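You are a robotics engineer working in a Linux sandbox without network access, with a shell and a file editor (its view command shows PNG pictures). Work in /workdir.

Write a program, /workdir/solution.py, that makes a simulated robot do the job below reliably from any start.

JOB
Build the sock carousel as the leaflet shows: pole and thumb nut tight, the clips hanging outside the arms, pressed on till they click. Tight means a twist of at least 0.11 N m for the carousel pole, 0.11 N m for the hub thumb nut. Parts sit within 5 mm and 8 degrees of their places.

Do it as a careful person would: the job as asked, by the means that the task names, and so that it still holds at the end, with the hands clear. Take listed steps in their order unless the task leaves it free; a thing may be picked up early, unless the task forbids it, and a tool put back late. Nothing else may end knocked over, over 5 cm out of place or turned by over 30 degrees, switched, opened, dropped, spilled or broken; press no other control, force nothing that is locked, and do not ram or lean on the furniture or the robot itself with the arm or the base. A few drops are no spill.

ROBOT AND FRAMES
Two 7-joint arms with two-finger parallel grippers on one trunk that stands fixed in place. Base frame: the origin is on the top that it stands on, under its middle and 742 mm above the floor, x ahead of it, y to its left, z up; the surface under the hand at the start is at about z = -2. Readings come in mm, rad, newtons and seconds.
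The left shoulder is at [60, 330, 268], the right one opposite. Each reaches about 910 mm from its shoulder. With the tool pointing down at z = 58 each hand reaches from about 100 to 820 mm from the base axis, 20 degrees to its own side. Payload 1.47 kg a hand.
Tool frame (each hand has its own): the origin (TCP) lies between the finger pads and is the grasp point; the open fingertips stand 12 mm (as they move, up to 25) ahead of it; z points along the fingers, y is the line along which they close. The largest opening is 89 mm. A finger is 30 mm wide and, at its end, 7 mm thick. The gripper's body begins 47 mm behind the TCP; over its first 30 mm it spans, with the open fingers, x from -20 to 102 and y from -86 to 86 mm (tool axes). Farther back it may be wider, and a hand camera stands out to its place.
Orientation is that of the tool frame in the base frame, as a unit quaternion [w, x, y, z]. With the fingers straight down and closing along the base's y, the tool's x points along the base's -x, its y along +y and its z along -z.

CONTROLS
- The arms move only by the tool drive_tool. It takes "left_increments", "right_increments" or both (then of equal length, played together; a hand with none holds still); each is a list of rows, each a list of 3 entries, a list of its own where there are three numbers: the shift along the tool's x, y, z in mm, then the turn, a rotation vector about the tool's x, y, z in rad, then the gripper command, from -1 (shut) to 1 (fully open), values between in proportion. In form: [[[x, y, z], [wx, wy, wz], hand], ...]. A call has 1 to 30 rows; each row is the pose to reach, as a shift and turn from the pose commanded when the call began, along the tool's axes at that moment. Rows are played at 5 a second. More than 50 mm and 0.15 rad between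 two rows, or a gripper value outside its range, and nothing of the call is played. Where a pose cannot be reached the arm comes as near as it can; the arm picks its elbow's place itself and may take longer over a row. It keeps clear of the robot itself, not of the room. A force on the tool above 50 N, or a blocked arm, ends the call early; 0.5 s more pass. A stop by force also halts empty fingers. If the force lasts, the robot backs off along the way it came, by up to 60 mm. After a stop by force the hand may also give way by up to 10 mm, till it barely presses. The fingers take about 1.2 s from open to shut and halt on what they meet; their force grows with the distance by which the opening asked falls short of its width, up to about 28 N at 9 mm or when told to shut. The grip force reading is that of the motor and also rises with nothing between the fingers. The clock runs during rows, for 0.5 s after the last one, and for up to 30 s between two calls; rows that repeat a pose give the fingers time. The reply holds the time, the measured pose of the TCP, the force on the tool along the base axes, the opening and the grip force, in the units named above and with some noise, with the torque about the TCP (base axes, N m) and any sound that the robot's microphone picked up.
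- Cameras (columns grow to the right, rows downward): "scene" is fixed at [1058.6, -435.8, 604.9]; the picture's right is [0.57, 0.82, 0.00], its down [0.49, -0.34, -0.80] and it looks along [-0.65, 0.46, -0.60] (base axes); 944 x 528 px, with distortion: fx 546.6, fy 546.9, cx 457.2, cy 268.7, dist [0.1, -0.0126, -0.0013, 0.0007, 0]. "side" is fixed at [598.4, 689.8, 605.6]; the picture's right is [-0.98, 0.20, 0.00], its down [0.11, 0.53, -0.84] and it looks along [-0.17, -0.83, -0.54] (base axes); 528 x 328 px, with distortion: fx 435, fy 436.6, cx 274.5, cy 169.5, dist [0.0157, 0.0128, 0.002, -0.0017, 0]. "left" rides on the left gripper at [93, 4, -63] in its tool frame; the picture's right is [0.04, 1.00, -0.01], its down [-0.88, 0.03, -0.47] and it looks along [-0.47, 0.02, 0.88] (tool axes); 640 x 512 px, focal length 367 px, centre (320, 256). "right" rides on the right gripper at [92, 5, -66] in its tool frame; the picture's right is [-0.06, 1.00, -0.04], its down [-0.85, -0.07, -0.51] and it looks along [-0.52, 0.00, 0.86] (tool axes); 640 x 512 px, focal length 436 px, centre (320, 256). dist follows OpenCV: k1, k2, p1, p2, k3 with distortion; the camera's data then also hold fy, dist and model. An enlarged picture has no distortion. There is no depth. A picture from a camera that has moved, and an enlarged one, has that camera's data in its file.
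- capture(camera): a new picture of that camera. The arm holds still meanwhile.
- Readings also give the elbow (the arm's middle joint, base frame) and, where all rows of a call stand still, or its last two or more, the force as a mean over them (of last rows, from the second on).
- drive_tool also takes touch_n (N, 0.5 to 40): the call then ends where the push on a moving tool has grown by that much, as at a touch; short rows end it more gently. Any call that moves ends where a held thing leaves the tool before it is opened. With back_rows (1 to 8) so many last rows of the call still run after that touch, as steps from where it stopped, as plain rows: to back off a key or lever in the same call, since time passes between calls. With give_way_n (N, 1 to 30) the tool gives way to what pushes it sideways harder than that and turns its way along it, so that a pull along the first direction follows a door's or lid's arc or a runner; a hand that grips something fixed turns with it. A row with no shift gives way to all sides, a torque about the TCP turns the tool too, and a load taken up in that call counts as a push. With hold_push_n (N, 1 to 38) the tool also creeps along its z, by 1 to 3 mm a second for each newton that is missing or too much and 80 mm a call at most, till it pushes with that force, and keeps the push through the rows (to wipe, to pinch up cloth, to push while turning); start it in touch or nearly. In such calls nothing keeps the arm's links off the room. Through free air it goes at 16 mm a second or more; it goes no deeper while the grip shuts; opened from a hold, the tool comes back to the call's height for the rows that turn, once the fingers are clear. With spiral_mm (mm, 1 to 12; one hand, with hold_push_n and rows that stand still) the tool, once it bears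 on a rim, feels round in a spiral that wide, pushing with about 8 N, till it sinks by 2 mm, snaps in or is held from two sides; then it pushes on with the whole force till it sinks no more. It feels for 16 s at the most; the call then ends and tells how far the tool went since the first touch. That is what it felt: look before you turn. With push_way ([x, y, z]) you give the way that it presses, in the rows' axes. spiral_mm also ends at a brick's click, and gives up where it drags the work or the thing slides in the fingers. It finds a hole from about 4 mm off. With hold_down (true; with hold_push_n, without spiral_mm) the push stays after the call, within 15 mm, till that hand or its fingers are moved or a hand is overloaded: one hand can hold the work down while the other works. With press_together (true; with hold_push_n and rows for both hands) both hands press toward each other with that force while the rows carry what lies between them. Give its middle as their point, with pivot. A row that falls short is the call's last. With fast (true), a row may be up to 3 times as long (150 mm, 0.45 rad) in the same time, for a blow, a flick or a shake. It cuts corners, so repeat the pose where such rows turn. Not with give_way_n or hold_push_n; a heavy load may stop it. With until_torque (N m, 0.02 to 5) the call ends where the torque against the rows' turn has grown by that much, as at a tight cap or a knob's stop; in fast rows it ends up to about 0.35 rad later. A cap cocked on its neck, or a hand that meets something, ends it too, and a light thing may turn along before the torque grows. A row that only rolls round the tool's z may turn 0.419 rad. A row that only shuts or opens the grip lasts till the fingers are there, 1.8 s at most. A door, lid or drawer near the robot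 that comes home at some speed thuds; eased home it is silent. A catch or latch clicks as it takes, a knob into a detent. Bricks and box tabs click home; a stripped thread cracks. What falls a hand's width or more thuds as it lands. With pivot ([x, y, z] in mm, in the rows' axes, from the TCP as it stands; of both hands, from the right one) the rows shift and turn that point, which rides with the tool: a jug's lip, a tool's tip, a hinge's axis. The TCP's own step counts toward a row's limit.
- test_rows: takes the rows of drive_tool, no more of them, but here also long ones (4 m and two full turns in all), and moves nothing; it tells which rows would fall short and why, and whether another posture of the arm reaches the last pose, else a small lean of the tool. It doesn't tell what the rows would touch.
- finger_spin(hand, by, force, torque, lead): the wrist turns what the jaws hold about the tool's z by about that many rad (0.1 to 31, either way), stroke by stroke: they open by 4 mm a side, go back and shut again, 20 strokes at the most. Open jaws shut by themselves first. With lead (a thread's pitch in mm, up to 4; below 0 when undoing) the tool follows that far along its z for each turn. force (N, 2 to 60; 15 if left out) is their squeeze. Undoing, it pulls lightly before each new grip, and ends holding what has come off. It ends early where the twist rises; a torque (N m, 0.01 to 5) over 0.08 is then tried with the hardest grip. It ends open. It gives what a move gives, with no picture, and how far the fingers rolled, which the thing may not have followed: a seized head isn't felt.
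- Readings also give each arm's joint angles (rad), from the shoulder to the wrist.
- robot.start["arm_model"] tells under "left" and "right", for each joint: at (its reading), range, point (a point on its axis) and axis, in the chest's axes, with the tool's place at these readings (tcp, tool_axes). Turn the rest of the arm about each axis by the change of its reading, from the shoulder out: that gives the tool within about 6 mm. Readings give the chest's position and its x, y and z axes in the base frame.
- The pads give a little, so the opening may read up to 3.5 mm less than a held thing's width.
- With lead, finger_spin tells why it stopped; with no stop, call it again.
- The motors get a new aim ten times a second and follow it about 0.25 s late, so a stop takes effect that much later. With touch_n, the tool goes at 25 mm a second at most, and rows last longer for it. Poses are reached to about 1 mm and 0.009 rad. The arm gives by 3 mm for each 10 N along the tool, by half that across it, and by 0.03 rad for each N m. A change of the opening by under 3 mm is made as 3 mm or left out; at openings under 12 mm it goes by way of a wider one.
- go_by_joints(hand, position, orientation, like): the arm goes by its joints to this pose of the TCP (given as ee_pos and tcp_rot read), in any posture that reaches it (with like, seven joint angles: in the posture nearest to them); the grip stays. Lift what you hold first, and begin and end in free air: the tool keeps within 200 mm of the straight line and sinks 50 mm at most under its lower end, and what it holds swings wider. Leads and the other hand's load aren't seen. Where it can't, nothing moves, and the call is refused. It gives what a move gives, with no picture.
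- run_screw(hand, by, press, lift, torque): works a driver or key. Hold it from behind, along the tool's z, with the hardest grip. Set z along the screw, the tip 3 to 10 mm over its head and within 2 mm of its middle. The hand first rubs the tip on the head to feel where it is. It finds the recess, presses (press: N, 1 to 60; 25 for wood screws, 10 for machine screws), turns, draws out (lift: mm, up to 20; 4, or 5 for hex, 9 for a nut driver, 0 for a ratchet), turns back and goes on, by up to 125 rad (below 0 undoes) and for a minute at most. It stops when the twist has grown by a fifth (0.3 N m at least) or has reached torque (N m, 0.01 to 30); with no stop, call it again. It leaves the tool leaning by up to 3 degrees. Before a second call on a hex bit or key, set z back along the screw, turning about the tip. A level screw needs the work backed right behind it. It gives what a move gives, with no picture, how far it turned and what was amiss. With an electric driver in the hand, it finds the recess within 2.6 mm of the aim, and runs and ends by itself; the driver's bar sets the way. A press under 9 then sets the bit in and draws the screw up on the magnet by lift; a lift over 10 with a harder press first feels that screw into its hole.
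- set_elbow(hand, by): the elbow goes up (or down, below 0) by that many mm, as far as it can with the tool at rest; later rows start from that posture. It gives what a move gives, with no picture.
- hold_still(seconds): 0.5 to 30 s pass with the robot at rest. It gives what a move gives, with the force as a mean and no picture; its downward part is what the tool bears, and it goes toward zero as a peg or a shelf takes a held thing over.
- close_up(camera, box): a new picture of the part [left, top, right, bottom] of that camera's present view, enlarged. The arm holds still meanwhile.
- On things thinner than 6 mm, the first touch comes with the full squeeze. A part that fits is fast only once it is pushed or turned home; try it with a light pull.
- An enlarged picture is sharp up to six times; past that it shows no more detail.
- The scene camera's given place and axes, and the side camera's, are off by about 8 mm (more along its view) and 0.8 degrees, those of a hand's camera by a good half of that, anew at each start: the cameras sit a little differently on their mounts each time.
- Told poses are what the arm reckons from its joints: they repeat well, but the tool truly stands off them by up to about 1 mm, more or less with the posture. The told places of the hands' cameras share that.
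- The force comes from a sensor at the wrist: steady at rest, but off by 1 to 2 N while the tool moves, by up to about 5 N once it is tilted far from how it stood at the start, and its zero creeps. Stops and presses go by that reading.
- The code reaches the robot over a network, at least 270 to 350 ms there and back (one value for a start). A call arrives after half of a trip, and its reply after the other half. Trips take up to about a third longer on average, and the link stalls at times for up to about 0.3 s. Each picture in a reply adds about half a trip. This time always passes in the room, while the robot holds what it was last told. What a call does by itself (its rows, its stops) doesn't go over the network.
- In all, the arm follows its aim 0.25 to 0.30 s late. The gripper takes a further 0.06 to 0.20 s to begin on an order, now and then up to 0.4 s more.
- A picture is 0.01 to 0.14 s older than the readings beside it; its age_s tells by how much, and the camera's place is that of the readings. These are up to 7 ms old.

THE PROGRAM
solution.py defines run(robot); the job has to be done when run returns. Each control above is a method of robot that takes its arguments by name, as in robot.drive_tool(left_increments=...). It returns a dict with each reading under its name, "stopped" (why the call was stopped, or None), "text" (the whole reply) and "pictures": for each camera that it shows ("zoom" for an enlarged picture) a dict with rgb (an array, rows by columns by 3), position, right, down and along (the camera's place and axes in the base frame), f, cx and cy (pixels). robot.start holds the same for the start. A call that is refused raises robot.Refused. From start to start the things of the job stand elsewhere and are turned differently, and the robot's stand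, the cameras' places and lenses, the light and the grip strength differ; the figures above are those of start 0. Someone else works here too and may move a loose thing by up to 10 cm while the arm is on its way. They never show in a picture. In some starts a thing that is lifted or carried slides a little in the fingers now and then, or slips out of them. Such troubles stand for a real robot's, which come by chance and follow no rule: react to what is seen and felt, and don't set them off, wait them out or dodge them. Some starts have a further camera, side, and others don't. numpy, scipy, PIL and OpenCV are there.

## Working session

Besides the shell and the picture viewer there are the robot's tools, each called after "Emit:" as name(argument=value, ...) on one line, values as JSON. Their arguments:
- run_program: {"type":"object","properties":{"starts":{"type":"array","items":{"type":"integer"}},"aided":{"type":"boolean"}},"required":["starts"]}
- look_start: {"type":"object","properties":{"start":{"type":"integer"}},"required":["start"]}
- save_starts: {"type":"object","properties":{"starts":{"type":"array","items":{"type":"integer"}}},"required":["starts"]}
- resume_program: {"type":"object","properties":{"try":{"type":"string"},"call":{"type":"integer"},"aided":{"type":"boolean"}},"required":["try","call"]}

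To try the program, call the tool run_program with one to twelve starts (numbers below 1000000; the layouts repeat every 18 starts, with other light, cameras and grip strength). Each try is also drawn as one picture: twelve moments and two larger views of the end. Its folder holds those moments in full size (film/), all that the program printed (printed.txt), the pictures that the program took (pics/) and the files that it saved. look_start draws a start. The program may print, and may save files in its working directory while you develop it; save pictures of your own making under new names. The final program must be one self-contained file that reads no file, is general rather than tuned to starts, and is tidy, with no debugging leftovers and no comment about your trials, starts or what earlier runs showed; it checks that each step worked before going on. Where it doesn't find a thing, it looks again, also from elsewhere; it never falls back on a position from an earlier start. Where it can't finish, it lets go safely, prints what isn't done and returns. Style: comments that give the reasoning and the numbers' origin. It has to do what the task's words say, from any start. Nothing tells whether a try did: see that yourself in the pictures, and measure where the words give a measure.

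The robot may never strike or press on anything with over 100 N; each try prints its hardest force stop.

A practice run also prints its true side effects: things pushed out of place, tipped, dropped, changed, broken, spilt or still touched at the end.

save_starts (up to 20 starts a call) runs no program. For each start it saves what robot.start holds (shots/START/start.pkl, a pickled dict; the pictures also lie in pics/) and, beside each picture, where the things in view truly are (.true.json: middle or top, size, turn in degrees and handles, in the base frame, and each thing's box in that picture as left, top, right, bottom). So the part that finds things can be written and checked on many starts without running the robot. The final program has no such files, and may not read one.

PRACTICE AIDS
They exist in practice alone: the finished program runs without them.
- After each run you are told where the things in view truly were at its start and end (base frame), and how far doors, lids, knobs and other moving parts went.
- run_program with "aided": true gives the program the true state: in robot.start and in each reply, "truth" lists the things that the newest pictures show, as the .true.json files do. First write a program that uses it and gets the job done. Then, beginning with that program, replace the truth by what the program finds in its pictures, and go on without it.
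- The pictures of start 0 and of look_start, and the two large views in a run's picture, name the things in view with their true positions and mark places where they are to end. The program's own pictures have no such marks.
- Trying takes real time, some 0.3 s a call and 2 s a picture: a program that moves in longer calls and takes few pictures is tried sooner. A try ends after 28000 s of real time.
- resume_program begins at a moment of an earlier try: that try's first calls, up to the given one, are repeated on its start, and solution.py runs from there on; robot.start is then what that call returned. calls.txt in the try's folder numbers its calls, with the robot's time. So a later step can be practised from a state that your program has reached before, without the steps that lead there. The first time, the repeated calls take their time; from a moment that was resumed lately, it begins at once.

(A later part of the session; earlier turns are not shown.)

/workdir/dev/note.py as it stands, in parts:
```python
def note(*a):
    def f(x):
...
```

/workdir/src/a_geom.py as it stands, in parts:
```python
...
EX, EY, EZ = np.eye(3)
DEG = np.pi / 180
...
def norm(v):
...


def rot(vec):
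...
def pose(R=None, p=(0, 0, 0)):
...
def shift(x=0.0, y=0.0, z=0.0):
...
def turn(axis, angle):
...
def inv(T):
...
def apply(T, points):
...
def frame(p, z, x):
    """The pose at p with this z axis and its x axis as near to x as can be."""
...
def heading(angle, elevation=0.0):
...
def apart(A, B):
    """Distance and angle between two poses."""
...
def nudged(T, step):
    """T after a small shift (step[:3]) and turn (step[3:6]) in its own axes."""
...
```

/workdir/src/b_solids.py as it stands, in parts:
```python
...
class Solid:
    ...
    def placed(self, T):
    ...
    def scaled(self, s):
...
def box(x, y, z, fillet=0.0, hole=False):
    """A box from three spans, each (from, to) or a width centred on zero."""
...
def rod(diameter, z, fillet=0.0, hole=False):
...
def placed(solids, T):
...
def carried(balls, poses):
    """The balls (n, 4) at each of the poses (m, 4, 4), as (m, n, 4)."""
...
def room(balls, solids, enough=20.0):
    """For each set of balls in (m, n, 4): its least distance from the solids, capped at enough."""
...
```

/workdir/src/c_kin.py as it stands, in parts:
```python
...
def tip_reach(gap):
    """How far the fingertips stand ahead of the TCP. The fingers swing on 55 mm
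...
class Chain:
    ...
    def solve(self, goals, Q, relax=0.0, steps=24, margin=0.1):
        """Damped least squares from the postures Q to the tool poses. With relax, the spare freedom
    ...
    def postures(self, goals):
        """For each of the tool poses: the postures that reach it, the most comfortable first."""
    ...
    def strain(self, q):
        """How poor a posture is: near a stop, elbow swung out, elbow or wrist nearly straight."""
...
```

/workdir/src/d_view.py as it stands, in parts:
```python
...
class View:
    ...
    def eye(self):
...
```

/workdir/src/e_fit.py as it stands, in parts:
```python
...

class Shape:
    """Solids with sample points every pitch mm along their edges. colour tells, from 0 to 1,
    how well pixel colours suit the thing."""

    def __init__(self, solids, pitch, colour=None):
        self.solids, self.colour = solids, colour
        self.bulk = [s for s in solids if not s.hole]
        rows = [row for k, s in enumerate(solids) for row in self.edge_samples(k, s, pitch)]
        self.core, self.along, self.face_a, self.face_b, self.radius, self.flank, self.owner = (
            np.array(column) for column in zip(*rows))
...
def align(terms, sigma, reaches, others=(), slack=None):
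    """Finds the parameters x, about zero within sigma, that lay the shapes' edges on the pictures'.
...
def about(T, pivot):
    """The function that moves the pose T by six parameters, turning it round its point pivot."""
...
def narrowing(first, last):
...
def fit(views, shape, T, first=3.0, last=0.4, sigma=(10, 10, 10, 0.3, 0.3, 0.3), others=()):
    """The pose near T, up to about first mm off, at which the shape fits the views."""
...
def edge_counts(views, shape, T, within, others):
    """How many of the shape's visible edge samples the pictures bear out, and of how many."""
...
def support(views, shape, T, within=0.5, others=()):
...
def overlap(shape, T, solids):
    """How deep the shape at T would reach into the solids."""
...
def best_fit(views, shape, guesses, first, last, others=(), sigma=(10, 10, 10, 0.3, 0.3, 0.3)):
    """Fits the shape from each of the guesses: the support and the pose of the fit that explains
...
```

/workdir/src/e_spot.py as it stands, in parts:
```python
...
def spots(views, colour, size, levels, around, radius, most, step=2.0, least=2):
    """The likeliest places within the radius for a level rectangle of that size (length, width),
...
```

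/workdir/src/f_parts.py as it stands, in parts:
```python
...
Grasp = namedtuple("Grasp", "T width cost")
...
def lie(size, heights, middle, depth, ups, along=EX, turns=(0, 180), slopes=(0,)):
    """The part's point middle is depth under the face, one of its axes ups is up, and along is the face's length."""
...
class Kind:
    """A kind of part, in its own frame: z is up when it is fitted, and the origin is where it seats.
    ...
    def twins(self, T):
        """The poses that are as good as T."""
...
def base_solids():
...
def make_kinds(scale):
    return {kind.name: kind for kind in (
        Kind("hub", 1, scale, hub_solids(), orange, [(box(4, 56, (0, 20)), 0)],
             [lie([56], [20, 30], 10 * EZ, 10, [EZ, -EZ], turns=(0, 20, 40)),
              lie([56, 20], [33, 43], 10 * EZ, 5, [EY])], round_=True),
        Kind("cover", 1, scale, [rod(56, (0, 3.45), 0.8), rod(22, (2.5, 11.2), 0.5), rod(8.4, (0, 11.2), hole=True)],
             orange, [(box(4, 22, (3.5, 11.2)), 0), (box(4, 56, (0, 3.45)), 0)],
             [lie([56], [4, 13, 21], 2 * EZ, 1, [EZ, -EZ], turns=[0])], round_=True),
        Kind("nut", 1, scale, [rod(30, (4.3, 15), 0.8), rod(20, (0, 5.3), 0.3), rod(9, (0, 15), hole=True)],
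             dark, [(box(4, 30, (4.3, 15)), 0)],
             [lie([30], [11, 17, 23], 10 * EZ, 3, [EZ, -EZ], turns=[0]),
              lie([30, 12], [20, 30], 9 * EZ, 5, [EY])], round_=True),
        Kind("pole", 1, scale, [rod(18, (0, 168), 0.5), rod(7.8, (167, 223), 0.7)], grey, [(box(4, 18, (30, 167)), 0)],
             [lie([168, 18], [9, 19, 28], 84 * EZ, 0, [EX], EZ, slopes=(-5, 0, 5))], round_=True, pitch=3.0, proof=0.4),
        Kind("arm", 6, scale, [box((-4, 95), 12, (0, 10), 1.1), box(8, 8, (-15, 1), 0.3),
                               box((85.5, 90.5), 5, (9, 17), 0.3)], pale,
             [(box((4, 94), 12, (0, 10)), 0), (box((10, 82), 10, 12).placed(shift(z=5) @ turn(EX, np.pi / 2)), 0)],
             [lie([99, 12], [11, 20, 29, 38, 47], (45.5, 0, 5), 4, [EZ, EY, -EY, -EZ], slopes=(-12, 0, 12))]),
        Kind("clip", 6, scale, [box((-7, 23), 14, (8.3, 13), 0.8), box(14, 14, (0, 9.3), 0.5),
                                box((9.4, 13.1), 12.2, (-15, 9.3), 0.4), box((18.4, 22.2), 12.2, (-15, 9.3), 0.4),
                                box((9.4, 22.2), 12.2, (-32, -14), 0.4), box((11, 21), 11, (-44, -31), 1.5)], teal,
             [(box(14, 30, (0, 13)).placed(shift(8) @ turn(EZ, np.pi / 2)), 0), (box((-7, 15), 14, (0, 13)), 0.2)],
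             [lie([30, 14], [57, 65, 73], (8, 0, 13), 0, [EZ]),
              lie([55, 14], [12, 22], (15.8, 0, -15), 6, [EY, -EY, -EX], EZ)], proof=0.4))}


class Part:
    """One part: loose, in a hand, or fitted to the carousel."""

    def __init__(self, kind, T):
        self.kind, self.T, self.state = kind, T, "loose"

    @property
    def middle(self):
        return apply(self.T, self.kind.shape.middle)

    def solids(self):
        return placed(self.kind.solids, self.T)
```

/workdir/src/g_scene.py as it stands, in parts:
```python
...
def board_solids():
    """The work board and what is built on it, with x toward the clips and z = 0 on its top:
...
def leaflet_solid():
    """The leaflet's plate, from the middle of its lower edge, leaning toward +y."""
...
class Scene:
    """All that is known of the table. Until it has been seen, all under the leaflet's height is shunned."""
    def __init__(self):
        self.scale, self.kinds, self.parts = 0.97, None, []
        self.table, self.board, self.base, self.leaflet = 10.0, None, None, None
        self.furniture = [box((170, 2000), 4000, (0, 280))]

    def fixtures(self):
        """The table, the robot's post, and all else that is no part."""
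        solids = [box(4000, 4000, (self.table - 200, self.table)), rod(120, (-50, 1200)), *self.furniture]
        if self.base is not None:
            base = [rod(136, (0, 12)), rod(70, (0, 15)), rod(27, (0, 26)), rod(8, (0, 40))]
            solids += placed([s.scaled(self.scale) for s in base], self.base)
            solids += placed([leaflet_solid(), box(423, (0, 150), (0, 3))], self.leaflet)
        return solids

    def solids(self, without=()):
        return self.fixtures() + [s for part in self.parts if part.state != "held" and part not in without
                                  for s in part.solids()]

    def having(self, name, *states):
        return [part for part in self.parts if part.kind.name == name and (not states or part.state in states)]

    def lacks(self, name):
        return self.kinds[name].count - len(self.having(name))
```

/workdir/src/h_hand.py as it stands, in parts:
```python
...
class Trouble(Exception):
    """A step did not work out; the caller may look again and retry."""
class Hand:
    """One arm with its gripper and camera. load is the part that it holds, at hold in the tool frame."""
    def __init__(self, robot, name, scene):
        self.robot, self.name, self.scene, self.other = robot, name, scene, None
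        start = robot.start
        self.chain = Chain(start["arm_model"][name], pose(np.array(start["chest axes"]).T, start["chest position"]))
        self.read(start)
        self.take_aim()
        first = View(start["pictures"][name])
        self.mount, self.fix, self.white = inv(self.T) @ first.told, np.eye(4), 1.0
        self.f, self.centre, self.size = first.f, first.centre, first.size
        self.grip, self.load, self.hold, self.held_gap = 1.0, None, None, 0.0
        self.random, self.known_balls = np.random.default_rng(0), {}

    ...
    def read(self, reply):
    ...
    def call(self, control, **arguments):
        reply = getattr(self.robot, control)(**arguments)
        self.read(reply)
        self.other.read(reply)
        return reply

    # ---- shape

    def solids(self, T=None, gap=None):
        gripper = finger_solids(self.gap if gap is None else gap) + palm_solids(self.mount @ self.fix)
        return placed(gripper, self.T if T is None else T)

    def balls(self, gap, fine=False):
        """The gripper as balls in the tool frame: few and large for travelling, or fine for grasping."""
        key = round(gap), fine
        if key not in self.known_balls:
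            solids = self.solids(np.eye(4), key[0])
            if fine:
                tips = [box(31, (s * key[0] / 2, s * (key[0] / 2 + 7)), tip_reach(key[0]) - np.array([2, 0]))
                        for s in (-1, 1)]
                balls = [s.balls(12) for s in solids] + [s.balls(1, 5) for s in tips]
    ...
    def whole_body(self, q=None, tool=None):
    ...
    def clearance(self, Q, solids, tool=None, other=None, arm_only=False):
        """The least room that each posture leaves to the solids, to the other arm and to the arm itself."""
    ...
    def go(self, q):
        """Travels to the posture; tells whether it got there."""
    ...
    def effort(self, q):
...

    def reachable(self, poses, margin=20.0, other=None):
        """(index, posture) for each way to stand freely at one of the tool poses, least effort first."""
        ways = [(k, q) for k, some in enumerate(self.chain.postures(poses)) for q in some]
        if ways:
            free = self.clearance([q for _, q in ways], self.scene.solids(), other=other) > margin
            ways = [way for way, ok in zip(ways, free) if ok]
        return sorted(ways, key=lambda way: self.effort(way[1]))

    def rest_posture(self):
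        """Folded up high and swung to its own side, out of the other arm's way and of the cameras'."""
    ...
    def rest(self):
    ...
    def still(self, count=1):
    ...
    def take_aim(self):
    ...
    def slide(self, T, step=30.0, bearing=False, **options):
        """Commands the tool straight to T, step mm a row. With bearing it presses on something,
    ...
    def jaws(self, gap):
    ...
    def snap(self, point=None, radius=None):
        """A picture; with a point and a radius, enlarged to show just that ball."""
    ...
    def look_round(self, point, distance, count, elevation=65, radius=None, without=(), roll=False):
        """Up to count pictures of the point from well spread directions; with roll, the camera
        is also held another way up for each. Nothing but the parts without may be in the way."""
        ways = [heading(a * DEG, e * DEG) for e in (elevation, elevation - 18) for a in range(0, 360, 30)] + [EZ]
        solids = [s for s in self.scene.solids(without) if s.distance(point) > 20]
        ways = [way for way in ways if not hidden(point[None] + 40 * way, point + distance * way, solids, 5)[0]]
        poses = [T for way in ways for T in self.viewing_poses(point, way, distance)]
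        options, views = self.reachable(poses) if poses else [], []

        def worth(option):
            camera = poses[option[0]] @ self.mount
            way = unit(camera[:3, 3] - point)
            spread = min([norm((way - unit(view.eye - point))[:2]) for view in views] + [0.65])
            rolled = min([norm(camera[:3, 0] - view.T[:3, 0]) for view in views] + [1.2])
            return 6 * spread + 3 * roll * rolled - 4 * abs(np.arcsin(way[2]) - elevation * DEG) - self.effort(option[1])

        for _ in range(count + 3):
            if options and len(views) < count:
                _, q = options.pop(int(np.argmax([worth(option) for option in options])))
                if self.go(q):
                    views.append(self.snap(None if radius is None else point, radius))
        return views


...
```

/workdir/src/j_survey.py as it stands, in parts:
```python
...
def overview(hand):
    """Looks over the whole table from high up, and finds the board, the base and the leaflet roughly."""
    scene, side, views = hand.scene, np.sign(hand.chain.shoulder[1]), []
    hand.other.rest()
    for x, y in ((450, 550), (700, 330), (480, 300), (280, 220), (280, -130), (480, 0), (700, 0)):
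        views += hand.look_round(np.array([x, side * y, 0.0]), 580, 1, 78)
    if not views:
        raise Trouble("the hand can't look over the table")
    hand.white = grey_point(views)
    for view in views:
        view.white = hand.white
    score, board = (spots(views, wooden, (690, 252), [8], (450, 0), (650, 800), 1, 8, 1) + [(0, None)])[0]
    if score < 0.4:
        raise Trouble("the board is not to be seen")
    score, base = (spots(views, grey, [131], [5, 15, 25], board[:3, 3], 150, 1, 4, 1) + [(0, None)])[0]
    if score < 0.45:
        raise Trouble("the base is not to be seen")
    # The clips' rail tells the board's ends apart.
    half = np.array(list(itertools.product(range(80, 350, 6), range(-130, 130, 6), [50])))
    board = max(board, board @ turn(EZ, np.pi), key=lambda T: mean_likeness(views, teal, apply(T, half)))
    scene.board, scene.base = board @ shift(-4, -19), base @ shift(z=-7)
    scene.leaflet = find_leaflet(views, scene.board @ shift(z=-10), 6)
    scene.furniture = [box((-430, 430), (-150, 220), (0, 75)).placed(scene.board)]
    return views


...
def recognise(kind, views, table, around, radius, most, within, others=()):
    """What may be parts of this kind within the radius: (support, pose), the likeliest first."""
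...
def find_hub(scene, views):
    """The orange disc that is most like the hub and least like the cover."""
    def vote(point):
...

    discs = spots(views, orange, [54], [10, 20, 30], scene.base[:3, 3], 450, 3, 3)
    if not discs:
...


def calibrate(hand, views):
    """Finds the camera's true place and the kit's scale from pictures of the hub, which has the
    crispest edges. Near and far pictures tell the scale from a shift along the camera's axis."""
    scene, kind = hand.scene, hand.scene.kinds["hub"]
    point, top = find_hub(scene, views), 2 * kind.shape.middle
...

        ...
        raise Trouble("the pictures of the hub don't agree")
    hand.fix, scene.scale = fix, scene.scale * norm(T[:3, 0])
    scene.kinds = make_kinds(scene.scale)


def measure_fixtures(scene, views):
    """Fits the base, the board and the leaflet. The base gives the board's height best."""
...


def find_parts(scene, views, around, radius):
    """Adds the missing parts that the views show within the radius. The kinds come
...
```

View /workdir/runs/020_start16/film.png

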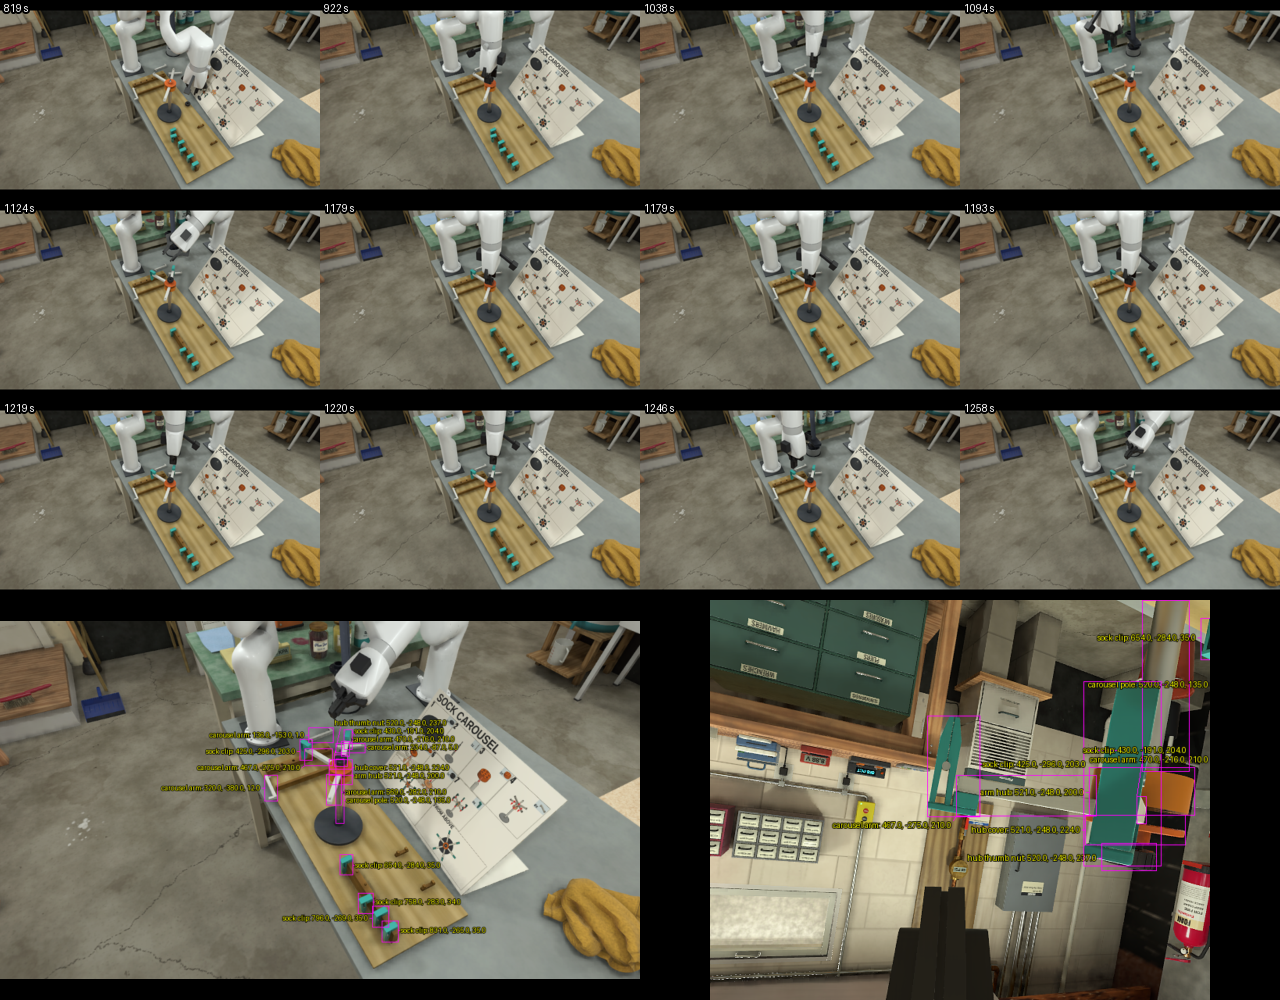

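```bash
cd /workdir && cp -r src dev/src_bak1 && python3 - <<'EOF'
import re
def sub(f,a,b,n=1):
    s=open(f).read(); assert s.count(a)>=1,(f,a); open(f,'w').write(s.replace(a,b) if n==0 else s.replace(a,b,n))
# ---- parts
f='src/f_parts.py'
sub(f,'''    return {kind.name: kind for kind in (
''','''    return {kind.name: kind for kind in (
        Kind("base", 1, scale, base_solids(), grey, [], [lie([136], [11, 21], 5 * EZ, 5, [EZ], turns=[0])],
             round_=True, pitch=3.0, proof=0.4),
''')
sub(f,'''[lie([30], [11, 17, 23], 10 * EZ, 3, [EZ, -EZ], turns=[0]),''','''[lie([30], [11, 17, 23], 10 * EZ, 3, [EZ, -EZ], turns=(0, 90), slopes=(-22, 0, 22)),''')
sub(f,'box(4, 18, (30, 167))','box(4, 18, (50, 140))')
sub(f,'''             [(box(14, 30, (0, 13)).placed(shift(8) @ turn(EZ, np.pi / 2)), 0), (box((-7, 15), 14, (0, 13)), 0.2)],
''','''             [(box(14, 30, (0, 13)).placed(shift(8) @ turn(EZ, np.pi / 2)), 0), (box((-7, 15), 14, (0, 13)), 0.2),
              (box(12.2, 12.8, (-32, -10)).placed(shift(15.8) @ turn(EZ, np.pi / 2)), 1.5),
              (box((9.4, 22.2), 12.2, (-32, -10)), 1.5)],
''')
sub(f,'''    """One part: loose, in a hand, or fitted to the carousel."""

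    def __init__(self, kind, T):
        self.kind, self.T, self.state = kind, T, "loose"
''','''    """One part. It is loose, then held, set on its seat, made fast, and fitted once pictures
    show it in its place. From "set" on, seat is that place as seen from the part parent."""

    def __init__(self, kind, T, state="loose"):
        self.kind, self.T, self.state = kind, T, state
        self.parent, self.seat, self.taken_from, self.tries = None, None, T, 0
''')
# ---- scene
f='src/g_scene.py'
sub(f,'''        self.table, self.board, self.base, self.leaflet = 10.0, None, None, None
''','''        self.table, self.board, self.leaflet, self.last_seen = 10.0, None, None, None
''')
s=open(f).read(); a=s.index('    def fixtures'); b=s.index('    def having')
open(f,'w').write(s[:a]+'''    def solids(self, without=()):
        """The table, the robot's post, the furniture, and the parts that no hand holds."""
        return [box(4000, 4000, (self.table - 200, self.table)), rod(120, (-50, 1200)), *self.furniture,
                *(s for part in self.parts if part.state != "held" and part not in without for s in part.solids())]

    def built(self):
        return [part for part in self.parts if part.state not in ("loose", "held")]

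'''+s[b:])
# ---- hand
f='src/h_hand.py'
sub(f,'''        self.grip, self.load, self.hold, self.held_gap = 1.0, None, None, 0.0
''','''        self.grip, self.load, self.hold, self.calibrated = 1.0, None, None, False
        self.tare()
''')
sub(f,'''        self.other.read(reply)
        return reply
''','''        self.other.read(reply)
        self.heard += str(reply.get("heard", ""))
        for hand in (self, self.other):
            # The thinnest part reads 6 mm or more between the pads.
            if hand.load is not None and hand.gap < 2:
                raise Trouble(f"the {hand.release('loose').kind.name} slipped out of the fingers")
        return reply

    def tare(self):
        """Forces and sounds count from now on."""
        self.zero, self.heard = self.force, ""

    def release(self, state):
        part, self.load = self.load, None
        part.T, part.state = self.T @ self.hold, state
        return part
''')
sub(f,'''    def reachable(self, poses, margin=20.0, other=None):
        """(index, posture) for each way to stand freely at one of the tool poses, least effort first."""
''','''    def reachable(self, poses):
        """(index, posture) for each way to stand at one of the tool poses, well over all that may lie about."""
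''')
sub(f,'''            free = self.clearance([q for _, q in ways], self.scene.solids(), other=other) > margin
            ways = [way for way, ok in zip(ways, free) if ok]
        return sorted(ways, key=lambda way: self.effort(way[1]))
''','''            solids = self.scene.solids() + [box(4000, 4000, (-200, self.scene.table + 50))]
            ways = [way for way, free in zip(ways, self.clearance([q for _, q in ways], solids)) if free > 24]
        return ways
''')
sub(f,'''        solids = [s for s in self.scene.solids(without) if s.distance(point) > 20]
''','''        solids = [s for s in self.scene.solids(without) + self.other.solids() if s.distance(point) > 20]
''')
# ---- survey
f='src/j_survey.py'
sub(f,'finds the board, the base and the leaflet roughly','finds the board and the leaflet roughly')
sub(f,'''    score, base = (spots(views, grey, [131], [5, 15, 25], board[:3, 3], 150, 1, 4, 1) + [(0, None)])[0]
    if score < 0.45:
        raise Trouble("the base is not to be seen")
''','')
sub(f,'''    scene.board, scene.base = board @ shift(-4, -19), base @ shift(z=-7)
''','''    scene.board = board @ shift(-4, -19)
''')
sub(f,'scene.base[:3, 3], 450, 3, 3)','scene.board[:3, 3], 450, 3, 3)')
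s=open(f).read(); a=s.index('def measure_fixtures'); b=s.index('def find_parts')
open(f,'w').write(s[:a]+'''def find_base(scene, views):
    kind = scene.kinds["base"]
    for _, spot in spots(views, grey, kind.lies[0].size, [5, 15, 25], scene.board[:3, 3], 220, 2, 4, 1):
        T = fit(views, kind.shape, spot @ shift(z=-7), 15, 0.5, (15, 15, 15, FIXED, FIXED, FIXED))
        note('base', support(views, kind.shape, T), T[:3, 3])
        if support(views, kind.shape, T) > kind.proof:
            return T
    raise Trouble("the base is not to be seen")


def measure_fixtures(hand, views):
    """Fits the base, the board and the leaflet. The base gives the board's height best."""
    scene = hand.scene
    base, board = find_base(scene, views), Shape([s.scaled(scene.scale) for s in board_solids()], 4)
    guesses = [pose(scene.board[:3, :3], (*T[:2, 3], base[2, 3])) @ turn(EZ, angle * DEG)
               for T in (base, scene.board) for angle in range(-6, 7, 2)]
    sure, scene.board = best_fit(views, board, guesses, 12, 0.7, sigma=(20, 20, FIXED, FIXED, FIXED, 0.1))
    if sure < 0.4:
        raise Trouble("the board is not as it should be")
    scene.leaflet = fit(views, Shape([leaflet_solid()], 10), scene.leaflet, 20, 1.5, (20, 20, 10, 0.03, FIXED, 0.1))
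    scene.table = scene.board[2, 3] - 10 * scene.scale
    # The leaflet has a flat foot behind it, and each of the robot's arms stands on a plate.
    scene.furniture = placed(board.solids, scene.board) + placed([leaflet_solid(), box(423, (0, 150), (0, 3))], scene.leaflet)
    scene.furniture += [box(130, 130, (-30, 0)).placed(shift(*arm.chain.shoulder[:2])) for arm in (hand, hand.other)]
    scene.parts.append(Part(scene.kinds["base"], base, "fitted"))


def vacant(scene, kind, T, without=()):
    """Whether a part at T would be another one than those that are known."""
    return all(norm(part.middle - apply(T, kind.shape.middle)) > 9 for part in scene.parts if part not in without)


def find_parts(scene, views, around, radius, level):
    """Adds the missing parts that the views show within the radius, lying on or a little over the level.
    The kinds come in such an order that a place is taken before a likeness could claim it."""
    for kind in scene.kinds.values():
        if scene.lacks(kind.name):
            for sure, T in recognise(kind, views, level, around, radius, 2 * kind.count + 3, 0.5, scene.solids()):
                if (scene.lacks(kind.name) and sure > kind.proof and vacant(scene, kind, T)
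                        and overlap(kind.shape, T, scene.solids()) < 3):
                    scene.parts.append(Part(kind, T))
                    note('found', kind.name, sure, scene.parts[-1].middle, T[2, 2])


def tour(hand, stops=((-300, -40), (-300, 130), (330, 30), (150, 40), (-60, 40))):
    """Three pictures of each of the stops, given as places on the board; by default they cover it and its margins."""
    return [view for x, y in stops for view in hand.look_round(apply(hand.scene.board, (x, y, 10)), 350, 3, 68)]


def survey(hand):
    """Finds everything, and returns the hand that is nearer to the board: it does the building."""
    scene = hand.scene
    views = overview(hand)
    if norm(hand.other.chain.shoulder - scene.board[:3, 3]) < norm(hand.chain.shoulder - scene.board[:3, 3]) - 50:
        hand = hand.other
        views = overview(hand)
    views += tour(hand)
    scene.parts = [calibrate(hand, views)]
    measure_fixtures(hand, views)
    find_parts(scene, views, scene.board[:3, 3], 500, scene.table)
    return hand


''')
sub(f,'''    hand.fix, scene.scale = fix, scene.scale * norm(T[:3, 0])
    scene.kinds = make_kinds(scene.scale)
''','''    hand.fix, hand.calibrated, scene.scale = fix, True, scene.scale * norm(T[:3, 0])
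    scene.kinds = make_kinds(scene.scale)
    return Part(scene.kinds["hub"], frame(T[:3, 3], T[:3, 2], T[:3, 0]))
''')
sub(f,'''Near and far pictures tell the scale from a shift along the camera's axis."""''','''Near and far pictures tell the scale from a shift along the camera's axis.
    Returns the hub."""''')
sub('src/g_scene.py','self.scale, self.kinds, self.parts = 0.97, None, []','self.scale, self.kinds, self.parts = 0.97, make_kinds(0.97), []')
sub('src/e_fit.py','''class Shape:
''','''FIXED = 1e-4    # the sigma of a parameter that a fit is to leave alone


class Shape:
''')
EOF
cat > src/i_grasp.py <<'EOF'
# --------------------------------------------------------------------------
# Choosing grasps.
# --------------------------------------------------------------------------

PLAY = 9.0      # the jaws stand this much wider than a part when they come and go
BACK = 40.0     # and they come and go straight along the fingers for this far
LIFT = 60.0     # a part is first raised by this much, which clears the rails and the spindle

Station = namedtuple("Station", "cost hand grasp opening tool q target")


def stations(hand, grasps, poses, solids, lift, play=PLAY):
    """The ways for the hand to hold a part at one of the poses with one of the grasps, the best first.
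    The open fingers must come and go freely, and the hand must be able to rise by lift."""
    if not len(grasps) or not len(poses):
        return []
    tools = (np.array(poses)[None] @ np.array([g.T for g in grasps])[:, None]).reshape(-1, 4, 4)
    widths = np.repeat([g.width for g in grasps], len(poses))
    # The wrist lies 247 mm behind the TCP and reaches 720 mm from the shoulder at the most.
    index = np.flatnonzero(norm(tools[:, :3, 3] - 247 * tools[:, :3, 2] - hand.chain.shoulder) < 720)
    free = np.full(len(tools), 6.0)
    # The first test takes only every ninth ball, to weed out most of the grasps cheaply.
    for wider, back, up, stride in ((play, 0, 0, 9), (play, 0, 0, 1), (0, 0, 0, 1), (play, BACK / 3, 0, 1),
                                    (play, BACK, 0, 1), (0, 0, lift / 5, 1), (0, 0, lift / 2, 1)):
        for width in np.unique(widths[index]):
            some = index[widths[index] == width]
            balls = carried(hand.balls(width + wider, True)[::stride], shift(z=up) @ tools[some] @ shift(z=-back))
            free[some] = np.minimum(free[some], room(balls, solids, 6))
        index = index[free[index] > 1.0]
    ways = [(k, q) for k, some in zip(index, hand.chain.postures(tools[index]) if len(index) else ()) for q in some]
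    if not ways:
        return []
    index, Q = (np.array(column) for column in zip(*ways))
    parked = hand.other.whole_body(hand.other.rest_posture())
    good = hand.clearance(Q, solids, hand.balls(40), parked, arm_only=True) > 12
    for away in (tools[index] @ shift(z=-BACK), shift(z=lift) @ tools[index]):
        beside, reached = hand.chain.solve(away, Q)
        good &= reached & (np.abs(beside - Q).max(1) < 0.7)
        good &= hand.clearance(beside, solids, hand.balls(40), parked, arm_only=True) > 12
    found = []
    for k, q in zip(index[good], Q[good]):
        grasp = grasps[k // len(poses)]
        found.append(Station(grasp.cost + 1.2 / free[k] + hand.chain.strain(q), hand, grasp, grasp.width + play,
                             tools[k], q, k % len(poses)))
    return sorted(found, key=lambda station: station.cost)


def best_of_each(found):
    """Of the stations, only the best one for each grasp."""
    return sorted({id(s.grasp): s for s in found[::-1]}.values(), key=lambda station: station.cost)


def batches(kind):
    size = 12 if kind.round else 60
    return [kind.grasps[first:first + size] for first in range(0, len(kind.grasps), size)]


def direct(hand, part, goals, lift, play):
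    """The best station at which one hand can take the part so as to set it at one of the goals; or None."""
    solids, found = hand.scene.solids([part]), []
    for batch in batches(part.kind):
        # Even the easiest two stations add about 0.5 to twice the grasp's own cost.
        if found and (2 * batch[0].cost + 0.5 > min(found)[0] or len(found) > 60):
            break
        picks = {id(s.grasp): s for s in stations(hand, batch, part.kind.twins(part.T), solids, LIFT, play)[::-1]}
        for put in best_of_each(stations(hand, [s.grasp for s in picks.values()], goals, solids, lift)):
            found.append((picks[id(put.grasp)].cost + put.cost, len(found), picks[id(put.grasp)]))
    return min(found)[2] if found else None


def beside_grasp(giver, kind, held, grasps):
    """Those of the grasps with which the other hand can come to a part while the giver holds it and then leaves."""
    grasps = [Grasp(T @ g.T, g.width, g.cost) for g in grasps for T in kind.twins(np.eye(4))[::2]]
    for comes, leaves in ((0, 0), (BACK / 2, 0), (BACK, 0), (0, BACK / 2), (0, BACK)):
        solids = [s for wider in (0, PLAY) for s in giver.solids(held.T @ shift(z=-leaves), held.width + wider)]
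        kept = []
        for width in {g.width for g in grasps}:
            some = [g for g in grasps if g.width == width]
            balls = np.vstack([giver.other.balls(width + wider, True) for wider in (0, PLAY)])
            # Each of the two arms may stand a millimetre off its told place.
            free = room(carried(balls, [g.T @ shift(z=-comes) for g in some]), solids, 8)
            kept += [Grasp(g.T, g.width, g.cost + 1 / gap) for g, gap in zip(some, free) if gap > 2.5]
        grasps = kept
    return sorted(grasps, key=lambda g: g.cost)


def meeting(giver, held, grasp):
    """The two stations at which the other hand can take over with the grasp, over the middle of the table; or None."""
    taker, solids = giver.other, giver.scene.solids()
    # Each gripper is to point from its own side toward the other.
    axes = frame(np.zeros(3), held.T[:3, 2] - grasp.T[:3, 2] + 0.002 * (grasp.T - held.T)[:3, 3], held.T[:3, 0])
    poses = [frame((x, 0, z), taker.chain.shoulder - giver.chain.shoulder, EX) @ turn(EZ, angle * DEG) @ inv(axes)
             for x in (300, 400, 500) for z in (140, 240, 380) for angle in range(0, 360, 30)]
    gives, takes = stations(giver, [held], poses, solids, 0), stations(taker, [grasp], poses, solids, 0)
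    pairs = [(give, take) for give in gives for take in takes if give.target == take.target]
    for give, take in sorted(pairs, key=lambda pair: pair[0].cost + pair[1].cost + pair[0].tool[2, 3] / 400):
        if all(a.hand.clearance(a.q, solids, a.hand.balls(a.opening), b.hand.chain.balls(b.q))[0] > 16
               for a, b in ((give, take), (take, give))):
            return give, take
    return None


def passing(giver, kind, held, finals, builder):
    """The meeting that comes next on the way to the builder's holding the part by one of the finals; or None.
    If the builder has it now, the other hand must take it so that it can give it back."""
    if giver is not builder:
        grasps = beside_grasp(giver, kind, held, finals)[:4]
    else:
        grasps = beside_grasp(giver, kind, held, kind.grasps[::1 + len(kind.grasps) // 300])
        grasps = [(g.cost + back[0].cost, k, g) for k, g in enumerate(grasps[::1 + len(grasps) // 40])
                  for back in [beside_grasp(giver.other, kind, g, finals)] if back]
        grasps = [g for _, _, g in sorted(grasps)[:6]]
    for grasp in grasps:
        pair = meeting(giver, held, grasp)
        if pair and (giver is not builder or passing(giver.other, kind, grasp, finals, builder)):
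            return pair
    return None


EOF
cat > src/k_look.py <<'EOF'
# --------------------------------------------------------------------------
# How the parts go together, and close looks at them.
# --------------------------------------------------------------------------

# In the leaflet's order. parent: the kind that a part goes on. seats: its places there.
# entry: how high over its seat it first meets the parent. inside: the height under which it is
# surely in and not on the rim. feel: the push (N) that finding the way in may take; only the arms'
# pegs are a tight fit. capture: how far apart tries may lie without missing the way in.
Joint = namedtuple("Joint", "parent seats entry inside feel capture")
JOINTS = {"pole": Joint("base", [shift(z=25.8)], 14.1, 7.5, 3.0, 1.7),
          "hub": Joint("pole", [shift(z=169.5)], 53.5, 3.0, 3.0, 1.1),
          "arm": Joint("hub", [turn(EZ, k * np.pi / 3) @ shift(18, 0, 20) for k in range(6)], 16.0, 12.5, 9.0, 0.9),
          "cover": Joint("pole", [shift(z=199.5)], 23.5, 3.0, 3.0, 0.9),
          "nut": Joint("pole", [shift(z=210.7)], 12.3, 10.7, 3.0, 1.1),
          "clip": Joint("arm", [shift(88, 0, 10)], 7.0, 4.0, 4.0, 0.9)}


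def levelled(T):
    return frame(T[:3, 3], EZ, T[:3, 0])


def free_seats(scene, kind):
    """The places that are still open to a part of this kind: (parent, seat), and their upright poses."""
    joint, seats = JOINTS[kind.name], []
    for parent, seat in itertools.product(scene.having(joint.parent, "fitted"), joint.seats):
        seat = pose(seat[:3, :3], seat[:3, 3] * scene.scale)
        if not any(part.parent is parent and norm((part.seat - seat)[:3, 3]) < 1 for part in scene.built()):
            seats += [(parent, twin) for twin in kind.twins(seat)]
    return seats, [levelled(parent.T @ seat) for parent, seat in seats]


def close_views(hand, point, radius, without, nearest=230):
    """Three enlarged pictures of a point, from as near as the arm gets."""
    views = []
    for distance in (nearest, 340, 480):
        if len(views) < 3:
            views += hand.look_round(point, distance, 3 - len(views), 55, radius, without)
    if len(views) < 2:
        raise Trouble("the camera can't get a view")
    return views


def inspect(hand, part):
    """Measures a part that lies loose or is in the other hand. A loose one that isn't there is struck off."""
    scene, kind = hand.scene, part.kind
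    others, radius = scene.solids([part]), kind.shape.size / 2 + 14
    views = close_views(hand, part.middle, radius, [part])
    guesses = [part.T] + [shift(*3 * way) @ part.T for way in (*np.eye(3), *-np.eye(3))]
    if part.state == "loose":
        guesses += [T for _, T in recognise(kind, views, scene.table, part.middle, radius, 3, 0.4, others)
                    if vacant(scene, kind, T, [part])]
    _, T = best_fit(views, kind.shape, guesses, 3, 0.4, others)
    # Each of the arm's postures has a small error of its own, so the cameras may give a little.
    place = about(T, kind.shape.middle)
    T = place(align([(view, kind.shape, place) for view in views], (3, 3, 3, 0.1, 0.1, 0.1), narrowing(1.2, 0.3),
                    others, dict.fromkeys(views, 0.3)))
    sure = support(views, kind.shape, T, 0.4, others)
    note('inspect', kind.name, len(views), sure, 'moved', *apart(T, part.T), apply(T, kind.shape.middle), 'up', T[2, 2], LOOK(views, kind, T))
    if sure > kind.proof:
        part.T = T
        return
    if part.state == "loose":
        strike_off(scene, part)
    raise Trouble(f"the {kind.name} is not where it was")


def strike_off(scene, part):
    scene.parts.remove(part)
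    scene.last_seen = part.middle


def search(hand, name, thorough):
    """Looks for a missing part: round where it was last seen, on the carousel, along the board, and all round it."""
    scene, views = hand.scene, []
    if scene.last_seen is not None:
        point = np.append(scene.last_seen[:2], scene.table + 20)
        views += hand.look_round(point, 380, 5, 65)
        if not thorough:
            find_parts(scene, views, point, 200, scene.table)
    if scene.lacks(name):
        views += tour(hand)
        if not thorough:
            find_parts(scene, views, scene.board[:3, 3], 500, scene.table)
    for hub in scene.having("hub", "fitted") if scene.lacks(name) else ():
        find_parts(scene, hand.look_round(hub.middle, 300, 4, 55), hub.middle, 150, hub.middle[2] + 10)
    if scene.lacks(name):
        views += tour(hand, [(-500, -150), (-500, 100), (-400, 330), (-130, 430), (130, 430), (400, 330), (520, 100),
                             (450, -150), (150, -200), (-180, -200)])
        find_parts(scene, views, scene.board[:3, 3], 700, scene.table)
    if not scene.having(name, "loose"):
        raise Trouble(f"a missing {name} is nowhere to be seen")


def refit_carousel(scene, views, sigma, first, facing=EX, hiding=()):
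    """Fits the carousel as a whole: it may have shifted, and the hub with all that it carries may have
    turned and rocked. sigma is along facing, across it and up. Returns how many edges agree, of how many."""
    parts = scene.built()
    pivot = frame((scene.having("hub", "fitted") + parts)[0].middle, EZ, facing)

    def place(part):
        turns, T = part.kind.name in ("hub", "arm", "clip"), inv(pivot) @ part.T
        return lambda x: pivot @ pose(rot(x[3:] * turns), x[:3]) @ T

    known = [part for part in parts if part.state == "fitted"]
    others = dict(enumerate(scene.solids([part]) + list(hiding) for part in known for _ in views))
    x = align([(view, part.kind.shape, place(part)) for part in known for view in views], sigma, narrowing(first, 0.35), others)
    for part in parts:
        part.T = place(part)(x)
    counts = np.sum([edge_counts(views, part.kind.shape, part.T, 0.6, scene.solids([part]) + list(hiding))
                     for part in known], 0)
    note('  refit', x[:3], x[3:] / DEG, counts[0] / counts[1], int(counts[1]))
    return counts


def find_turn(scene, views):
    """Finds how far the hub has spun, from its arms if it has any."""
    for hub in scene.having("hub", "fitted"):
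        telling = scene.having("arm", "fitted") or [hub]
        span = 180 if 0 < len(scene.having("arm", "fitted")) < 6 else 30
        spins = [shift(*hub.middle) @ turn(EZ, angle * DEG) @ shift(*-hub.middle) for angle in range(-span, span, 2)]
        best = max(spins, key=lambda S: sum(support(views, part.kind.shape, S @ part.T, 1.5) for part in telling[:3]))
        for part in scene.built():
            if part.kind.name in ("hub", "arm", "clip"):
                part.T = best @ part.T


def measure_carousel(hand):
    """Measures where the carousel stands now, and checks the part that came last."""
    scene, sigma = hand.scene, (5, 5, 1, 0.03, 0.03, 0.2)
    base, = scene.having("base")
    for attempt in range(2):
        built = scene.built()
        top = np.append(base.T[:2, 3], max(s.high[2] for part in built for s in part.solids()) - 30)
        # Only the clips need the arms' far ends in the picture.
        wide = bool(scene.having("nut", "fast", "fitted"))
        views = close_views(hand, top, 135 if wide else 70, built, 270 if wide else 230)
        # A pole that has just come is all that shows up there.
        if scene.having("pole", "set", "fast"):
            break
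        before = [part.T for part in built]
        if not scene.having("nut", "fast") and np.divide(*refit_carousel(scene, views, sigma, 3)) > 0.5:
            break
        for part, T in zip(built, before):
            part.T = T
        find_turn(scene, views)
        if np.divide(*refit_carousel(scene, views, sigma, 6)) > 0.4:
            break
        if attempt:
            raise Trouble("the carousel is not as it was")
        # It has been shifted by more than a fit bridges, so look for its base from higher up.
        found = find_base(scene, hand.look_round(base.T[:3, 3], 480, 4, 55, without=built))
        move = shift(*(found - base.T)[:3, 3])
        for part in built:
            part.T = move @ part.T
    for part in built:
        if part.state != "fitted":
            check_seat(scene, views, part)
    if scene.having("pole", "fitted"):
        refit_carousel(scene, views, sigma, 2)
    # An arm has a little play in its socket, which tells at its pin.
    for arm in scene.having("arm", "fitted") if wide else ():
        arm.T = fit(views, arm.kind.shape, arm.parent.T @ arm.seat, 2, 0.5, (0.5, 1, 1, FIXED, 0.02, 0.02), scene.solids([arm]))


def check_seat(scene, views, part):
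    """Sees whether a part is down in its place, still stands high on it, or isn't there."""
    kind, joint, seat = part.kind, JOINTS[part.kind.name], part.parent.T @ part.seat
    guesses = [part.T] + [shift(z=z) @ seat for z in np.linspace(0, joint.entry, int(joint.entry / 4) + 2)]
    if kind.name == "hub":
        guesses += [seat @ turn(EZ, angle * DEG) for angle in (15, 30, 45)]
    if kind.name == "pole":
        # Until it is screwed on, it leans by a few degrees.
        guesses += [shift(z=4) @ seat @ turn(heading(angle * DEG), lean * DEG) for angle in range(0, 360, 45) for lean in (1.5, 4)]
    sure, T = best_fit(views, kind.shape, guesses, 3, 0.5, scene.solids([part]), (3, 3, 3, 0.05, 0.05, 0.1))
    off = inv(seat) @ T
    height, aside = off[2, 3], norm((apply(off, kind.shape.middle) - kind.shape.middle)[:2])
    angle = np.arccos(min(off[2, 2], 1)) if kind.round else apart(seat, T)[1]
    note('  seat', kind.name, part.state, sure, 'H', height, 'aside', aside, 'angle', angle / DEG, LOOK(views, kind, T))
    if sure < 0.8 * kind.proof or aside > 8 or angle > 15 * DEG:
        part.state = "loose"
        raise Trouble(f"the {kind.name} is not on its seat")
    part.T = T
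    if part.state == "fast":
        # Well within the 5 mm and 8 degrees that the job allows.
        if height > 2.5 or aside > 4 or angle > 6 * DEG:
            part.state = "loose" if kind.name in ("hub", "cover") else "set"
            raise Trouble(f"the {kind.name} is not right down")
        part.state, part.T = "fitted", frame(seat[:3, 3], EZ, T[:3, 0]) if kind.round else seat


def check_hold(hand, view):
    """Sees how the part sits in the fingers. The pads fix it across the jaws, but it may have slid or
    swung between them. Returns how far its seating end has moved since it was last seen."""
    kind, others = hand.load.kind, hand.scene.solids()
    pads = hand.T @ shift(z=tip_reach(hand.gap) - 6)

    def fitted(guess, first, sigma):
        def place(x):
            return nudged(pads, x) @ guess @ inv(pads) @ hand.T @ hand.hold

        T = place(align([(view, kind.shape, place)], (sigma, 0.3, sigma, 0.01, sigma / 25, 0.01), narrowing(first, 0.3), others))
        return support([view], kind.shape, T, 0.3, others), T

    sure, T = fitted(np.eye(4), 1.2, 0.5)
    slid = max((fitted(shift(x, 0, z) @ turn(EY, angle * DEG), 3.5, 4) for x, z in ((0, 0), (4, 4), (-4, -4))
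                for angle in (0, -10, 10)), key=lambda found: found[0])
    note('  hold', kind.name, sure, (inv(hand.T) @ T - hand.hold)[:3, 3], apart(T, hand.T @ hand.hold)[1] / DEG, 'slid', slid[0], (inv(hand.T) @ slid[1] - hand.hold)[:3, 3], apart(slid[1], hand.T @ hand.hold)[1] / DEG, LOOK([view], kind, slid[1] if slid[0] > sure + 0.08 else T))
    if slid[0] > sure + 0.08:
        sure, T = slid
    if sure < 0.3:
        raise Trouble(f"the {kind.name} can't be made out in the fingers")
    moved, hand.hold = apart(T, hand.T @ hand.hold)[0], inv(hand.T) @ T
    return moved


EOF
cat > src/l_handle.py <<'EOF'
# --------------------------------------------------------------------------
# Taking, passing and setting down parts.
# --------------------------------------------------------------------------

def approach(station, T):
    """Travels to the pose T close to a station, in that station's posture."""
    (q,), _ = station.hand.chain.solve(T, [station.q])
    if not station.hand.go(q):
        raise Trouble("there is no free way for the arm")


def grasp_now(hand):
    return Grasp(inv(hand.hold), hand.gap + 1, 0)


def look_at_load(hand):
    shape = hand.load.kind.shape
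    return hand.snap(apply(hand.T @ hand.hold, shape.middle), shape.size / 2 + 8)


def seize(station, part):
    """Shuts the fingers on the part, after a last look that it is still there."""
    hand, shape, tool = station.hand, part.kind.shape, station.tool
    note('seize', part.kind.name, hand.name, 'cost', station.cost, 'grasp', station.grasp.T[:3, 3], station.grasp.T[:3, 2], station.grasp.T[:3, 0], 'w', station.grasp.width, 'tool z', tool[:3, 2])
    hand.jaws(station.opening)
    approach(station, tool @ shift(z=-BACK))
    if hand.calibrated:
        view, others = hand.snap(part.middle, shape.size / 2 + 8), hand.scene.solids([part])
        T = fit([view], shape, part.T, 1.5, 0.5, (1, 1, 1, 0.01, 0.01, 0.01), others)
        met, total = edge_counts([view], shape, T, 0.5, others)
        note('  still there', met / total, int(total), (T - part.T)[:3, 3])
        if total > 30 and met / total < 0.7 * part.kind.proof:
            raise Trouble(f"the {part.kind.name} has been moved")
    # The force reading is off by up to 2 N while the tool moves, so 5 N is a real touch.
    if not hand.slide(tool @ shift(z=-15), 10, touch_n=5)["stopped"]:
        hand.slide(tool, 3, touch_n=5)
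    short = (inv(hand.T) @ tool)[:3, 3]
    if norm(short) < 2.5:
        hand.jaws(0)
    note('  shut', short, 'gap', hand.gap, hand.force)
    # The pads give by up to 3.5 mm.
    if not station.grasp.width - 4.5 < hand.gap < station.grasp.width + 1.5:
        withdraw(hand, station.opening)
        raise Trouble(f"the fingers did not get the {part.kind.name}")
    hand.load, hand.hold, part.state = part, shift(short[0], 0, short[2]) @ inv(station.grasp.T), "held"


def withdraw(hand, opening):
    hand.jaws(opening)
    hand.slide(hand.aim @ shift(z=-BACK), 12)


def let_go(hand, state):
    hand.release(state)
    withdraw(hand, hand.gap + PLAY + 1)


def final_grasps(hand, kind):
    """A choice of the grasps with which the hand can set such a part on a free seat."""
    goals, found = free_seats(hand.scene, kind)[1], []
    for batch in batches(kind):
        if len(found) < len(batch):
            found += best_of_each(stations(hand, batch, goals, hand.scene.solids(), JOINTS[kind.name].entry + HOVER))
    return [Grasp(s.grasp.T, s.grasp.width, s.cost) for s in found]


def first_grasp(hand, part):
    """Where to take a loose part. If the builder can't take it so that it can go straight to its
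    seat, because of how it lies or where, it goes by way of the other hand."""
    scene, kind = hand.scene, part.kind
    for play in (PLAY, PLAY / 2):
        station = direct(hand, part, free_seats(scene, kind)[1], JOINTS[kind.name].entry + HOVER, play)
        if station:
            return station
    finals = final_grasps(hand, kind)
    for play, picker in itertools.product((PLAY, PLAY / 2), (hand.other, hand)):
        picks = best_of_each([s for batch in batches(kind)
                              for s in stations(picker, batch, kind.twins(part.T), scene.solids([part]), LIFT, play)])
        for station in picks[::1 + len(picks) // 8]:
            if passing(picker, kind, station.grasp, finals, hand):
                return station
    raise Trouble(f"there is no way to take the {kind.name}")


def next_part(hand, name):
    """The loose part to take next: none that lies under another, and the awkward ones while most seats are free."""
    def rank(part):
        others = [s for other in hand.scene.parts if other is not part and other.state == "loose" for s in other.solids()]
        covered = any(overlap(part.kind.shape, shift(z=z) @ part.T, others) > 2 for z in (6, 12, 20, 30))
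        return covered + part.tries // 2, round(part.T[2, 2]), -norm(part.middle - hand.chain.shoulder)

    return min(hand.scene.having(name, "loose"), key=rank)


def pick_up(hand, name):
    part = next_part(hand, name)
    part.tries += 1
    inspect(hand, part)
    station = first_grasp(hand, part)
    station.hand.other.rest()
    seize(station, part)
    part.taken_from = part.T
    if station.hand.slide(shift(z=LIFT) @ station.hand.aim, 10)["stopped"]:
        station.hand.still()
        let_go(station.hand, "loose")
        raise Trouble(f"the {name} is caught on something")


def hand_over(giver, builder):
    """Passes the part to the other hand."""
    part = giver.load
    pair = passing(giver, part.kind, grasp_now(giver), final_grasps(builder, part.kind), builder)
    if not pair:
        raise Trouble(f"there is no way to pass the {part.kind.name} on")
    giver.other.rest()
    approach(pair[0], pair[0].tool)
    if giver is builder:
        check_hold(giver, look_at_load(giver))
    part.T = giver.T @ giver.hold
    if giver is not builder:
        inspect(builder, part)
        giver.hold = inv(giver.T) @ part.T
    seize(pair[1]._replace(tool=part.T @ pair[1].grasp.T), part)
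    let_go(giver, "held")
    giver.rest()


def set_down(hand):
    """Puts the part back where it came from, or else on a clear spot of the board."""
    scene, part, solids = hand.scene, hand.load, hand.scene.solids()
    poses = []
    for x, y, angle in itertools.product(range(-160, 301, 40), range(-40, 101, 35), range(0, 360, 90)):
        for R in (part.taken_from, turn(EX, np.pi) @ hand.hold):
            T = scene.board @ shift(x, y) @ turn(EZ, angle * DEG) @ pose(R[:3, :3]) @ shift(*-part.kind.shape.middle)
            poses.append(shift(z=scene.board[2, 3] - apply(T, part.kind.shape.core)[:, 2].min()) @ T)
    clear = room(carried(part.kind.balls, poses), [s for s in solids if s.high[2] > scene.board[2, 3] + 1], 60)
    for some in ([part.taken_from], [poses[k] for k in np.argsort(-clear)[:80]]):
        for station in stations(hand, [grasp_now(hand)], [shift(z=4) @ T for T in some], solids, LIFT)[:1]:
            hand.other.rest()
            approach(station, shift(z=LIFT) @ station.tool)
            hand.slide(shift(z=-8) @ station.tool, 4, touch_n=4)
            return let_go(hand, "loose")
    raise Trouble(f"there is no place for the {part.kind.name}")


EOF
cat > src/m_join.py <<'EOF'
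# --------------------------------------------------------------------------
# Putting a part on, and making it fast.
# --------------------------------------------------------------------------

HOVER = 25.0        # a part arrives this far over what it goes on
FIRM = 38.0         # N; push fits take up to about 35 N, and the robot stops itself at 50 N
TIGHT = 0.18        # N m; the job's 0.11 with a good margin, far from stripping a thread

# Where to try for the way in, in steps of a joint's capture: along the camera's line of sight, which
# one picture tells worst, and across it.
TRIES = [(0, 0), (1, 0), (-1, 0), (0, 1), (0, -1), (2, 0), (-2, 0), (1, 1), (-1, -1), (1, -1), (-1, 1), (3, 0), (-3, 0)]


def clicked(hand):
    return "snap" in hand.heard or "click" in hand.heard


def yielding(hand, lean=0.0):
    """The shift that takes the sideways force off, or all but lean times the push. The base stands loose and
    tips at 3.5 N sideways at the hub's height, and the arm yields about 0.25 mm to a newton."""
    force = hand.force - hand.zero
    return shift(*0.25 * (force + lean * force[2])[:2])


def push(hand, floor, limit, lean=0.0):
    """Lowers the tool step by step until it bears with limit N, is down to the height floor, or something clicks."""
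    for _ in range(45):
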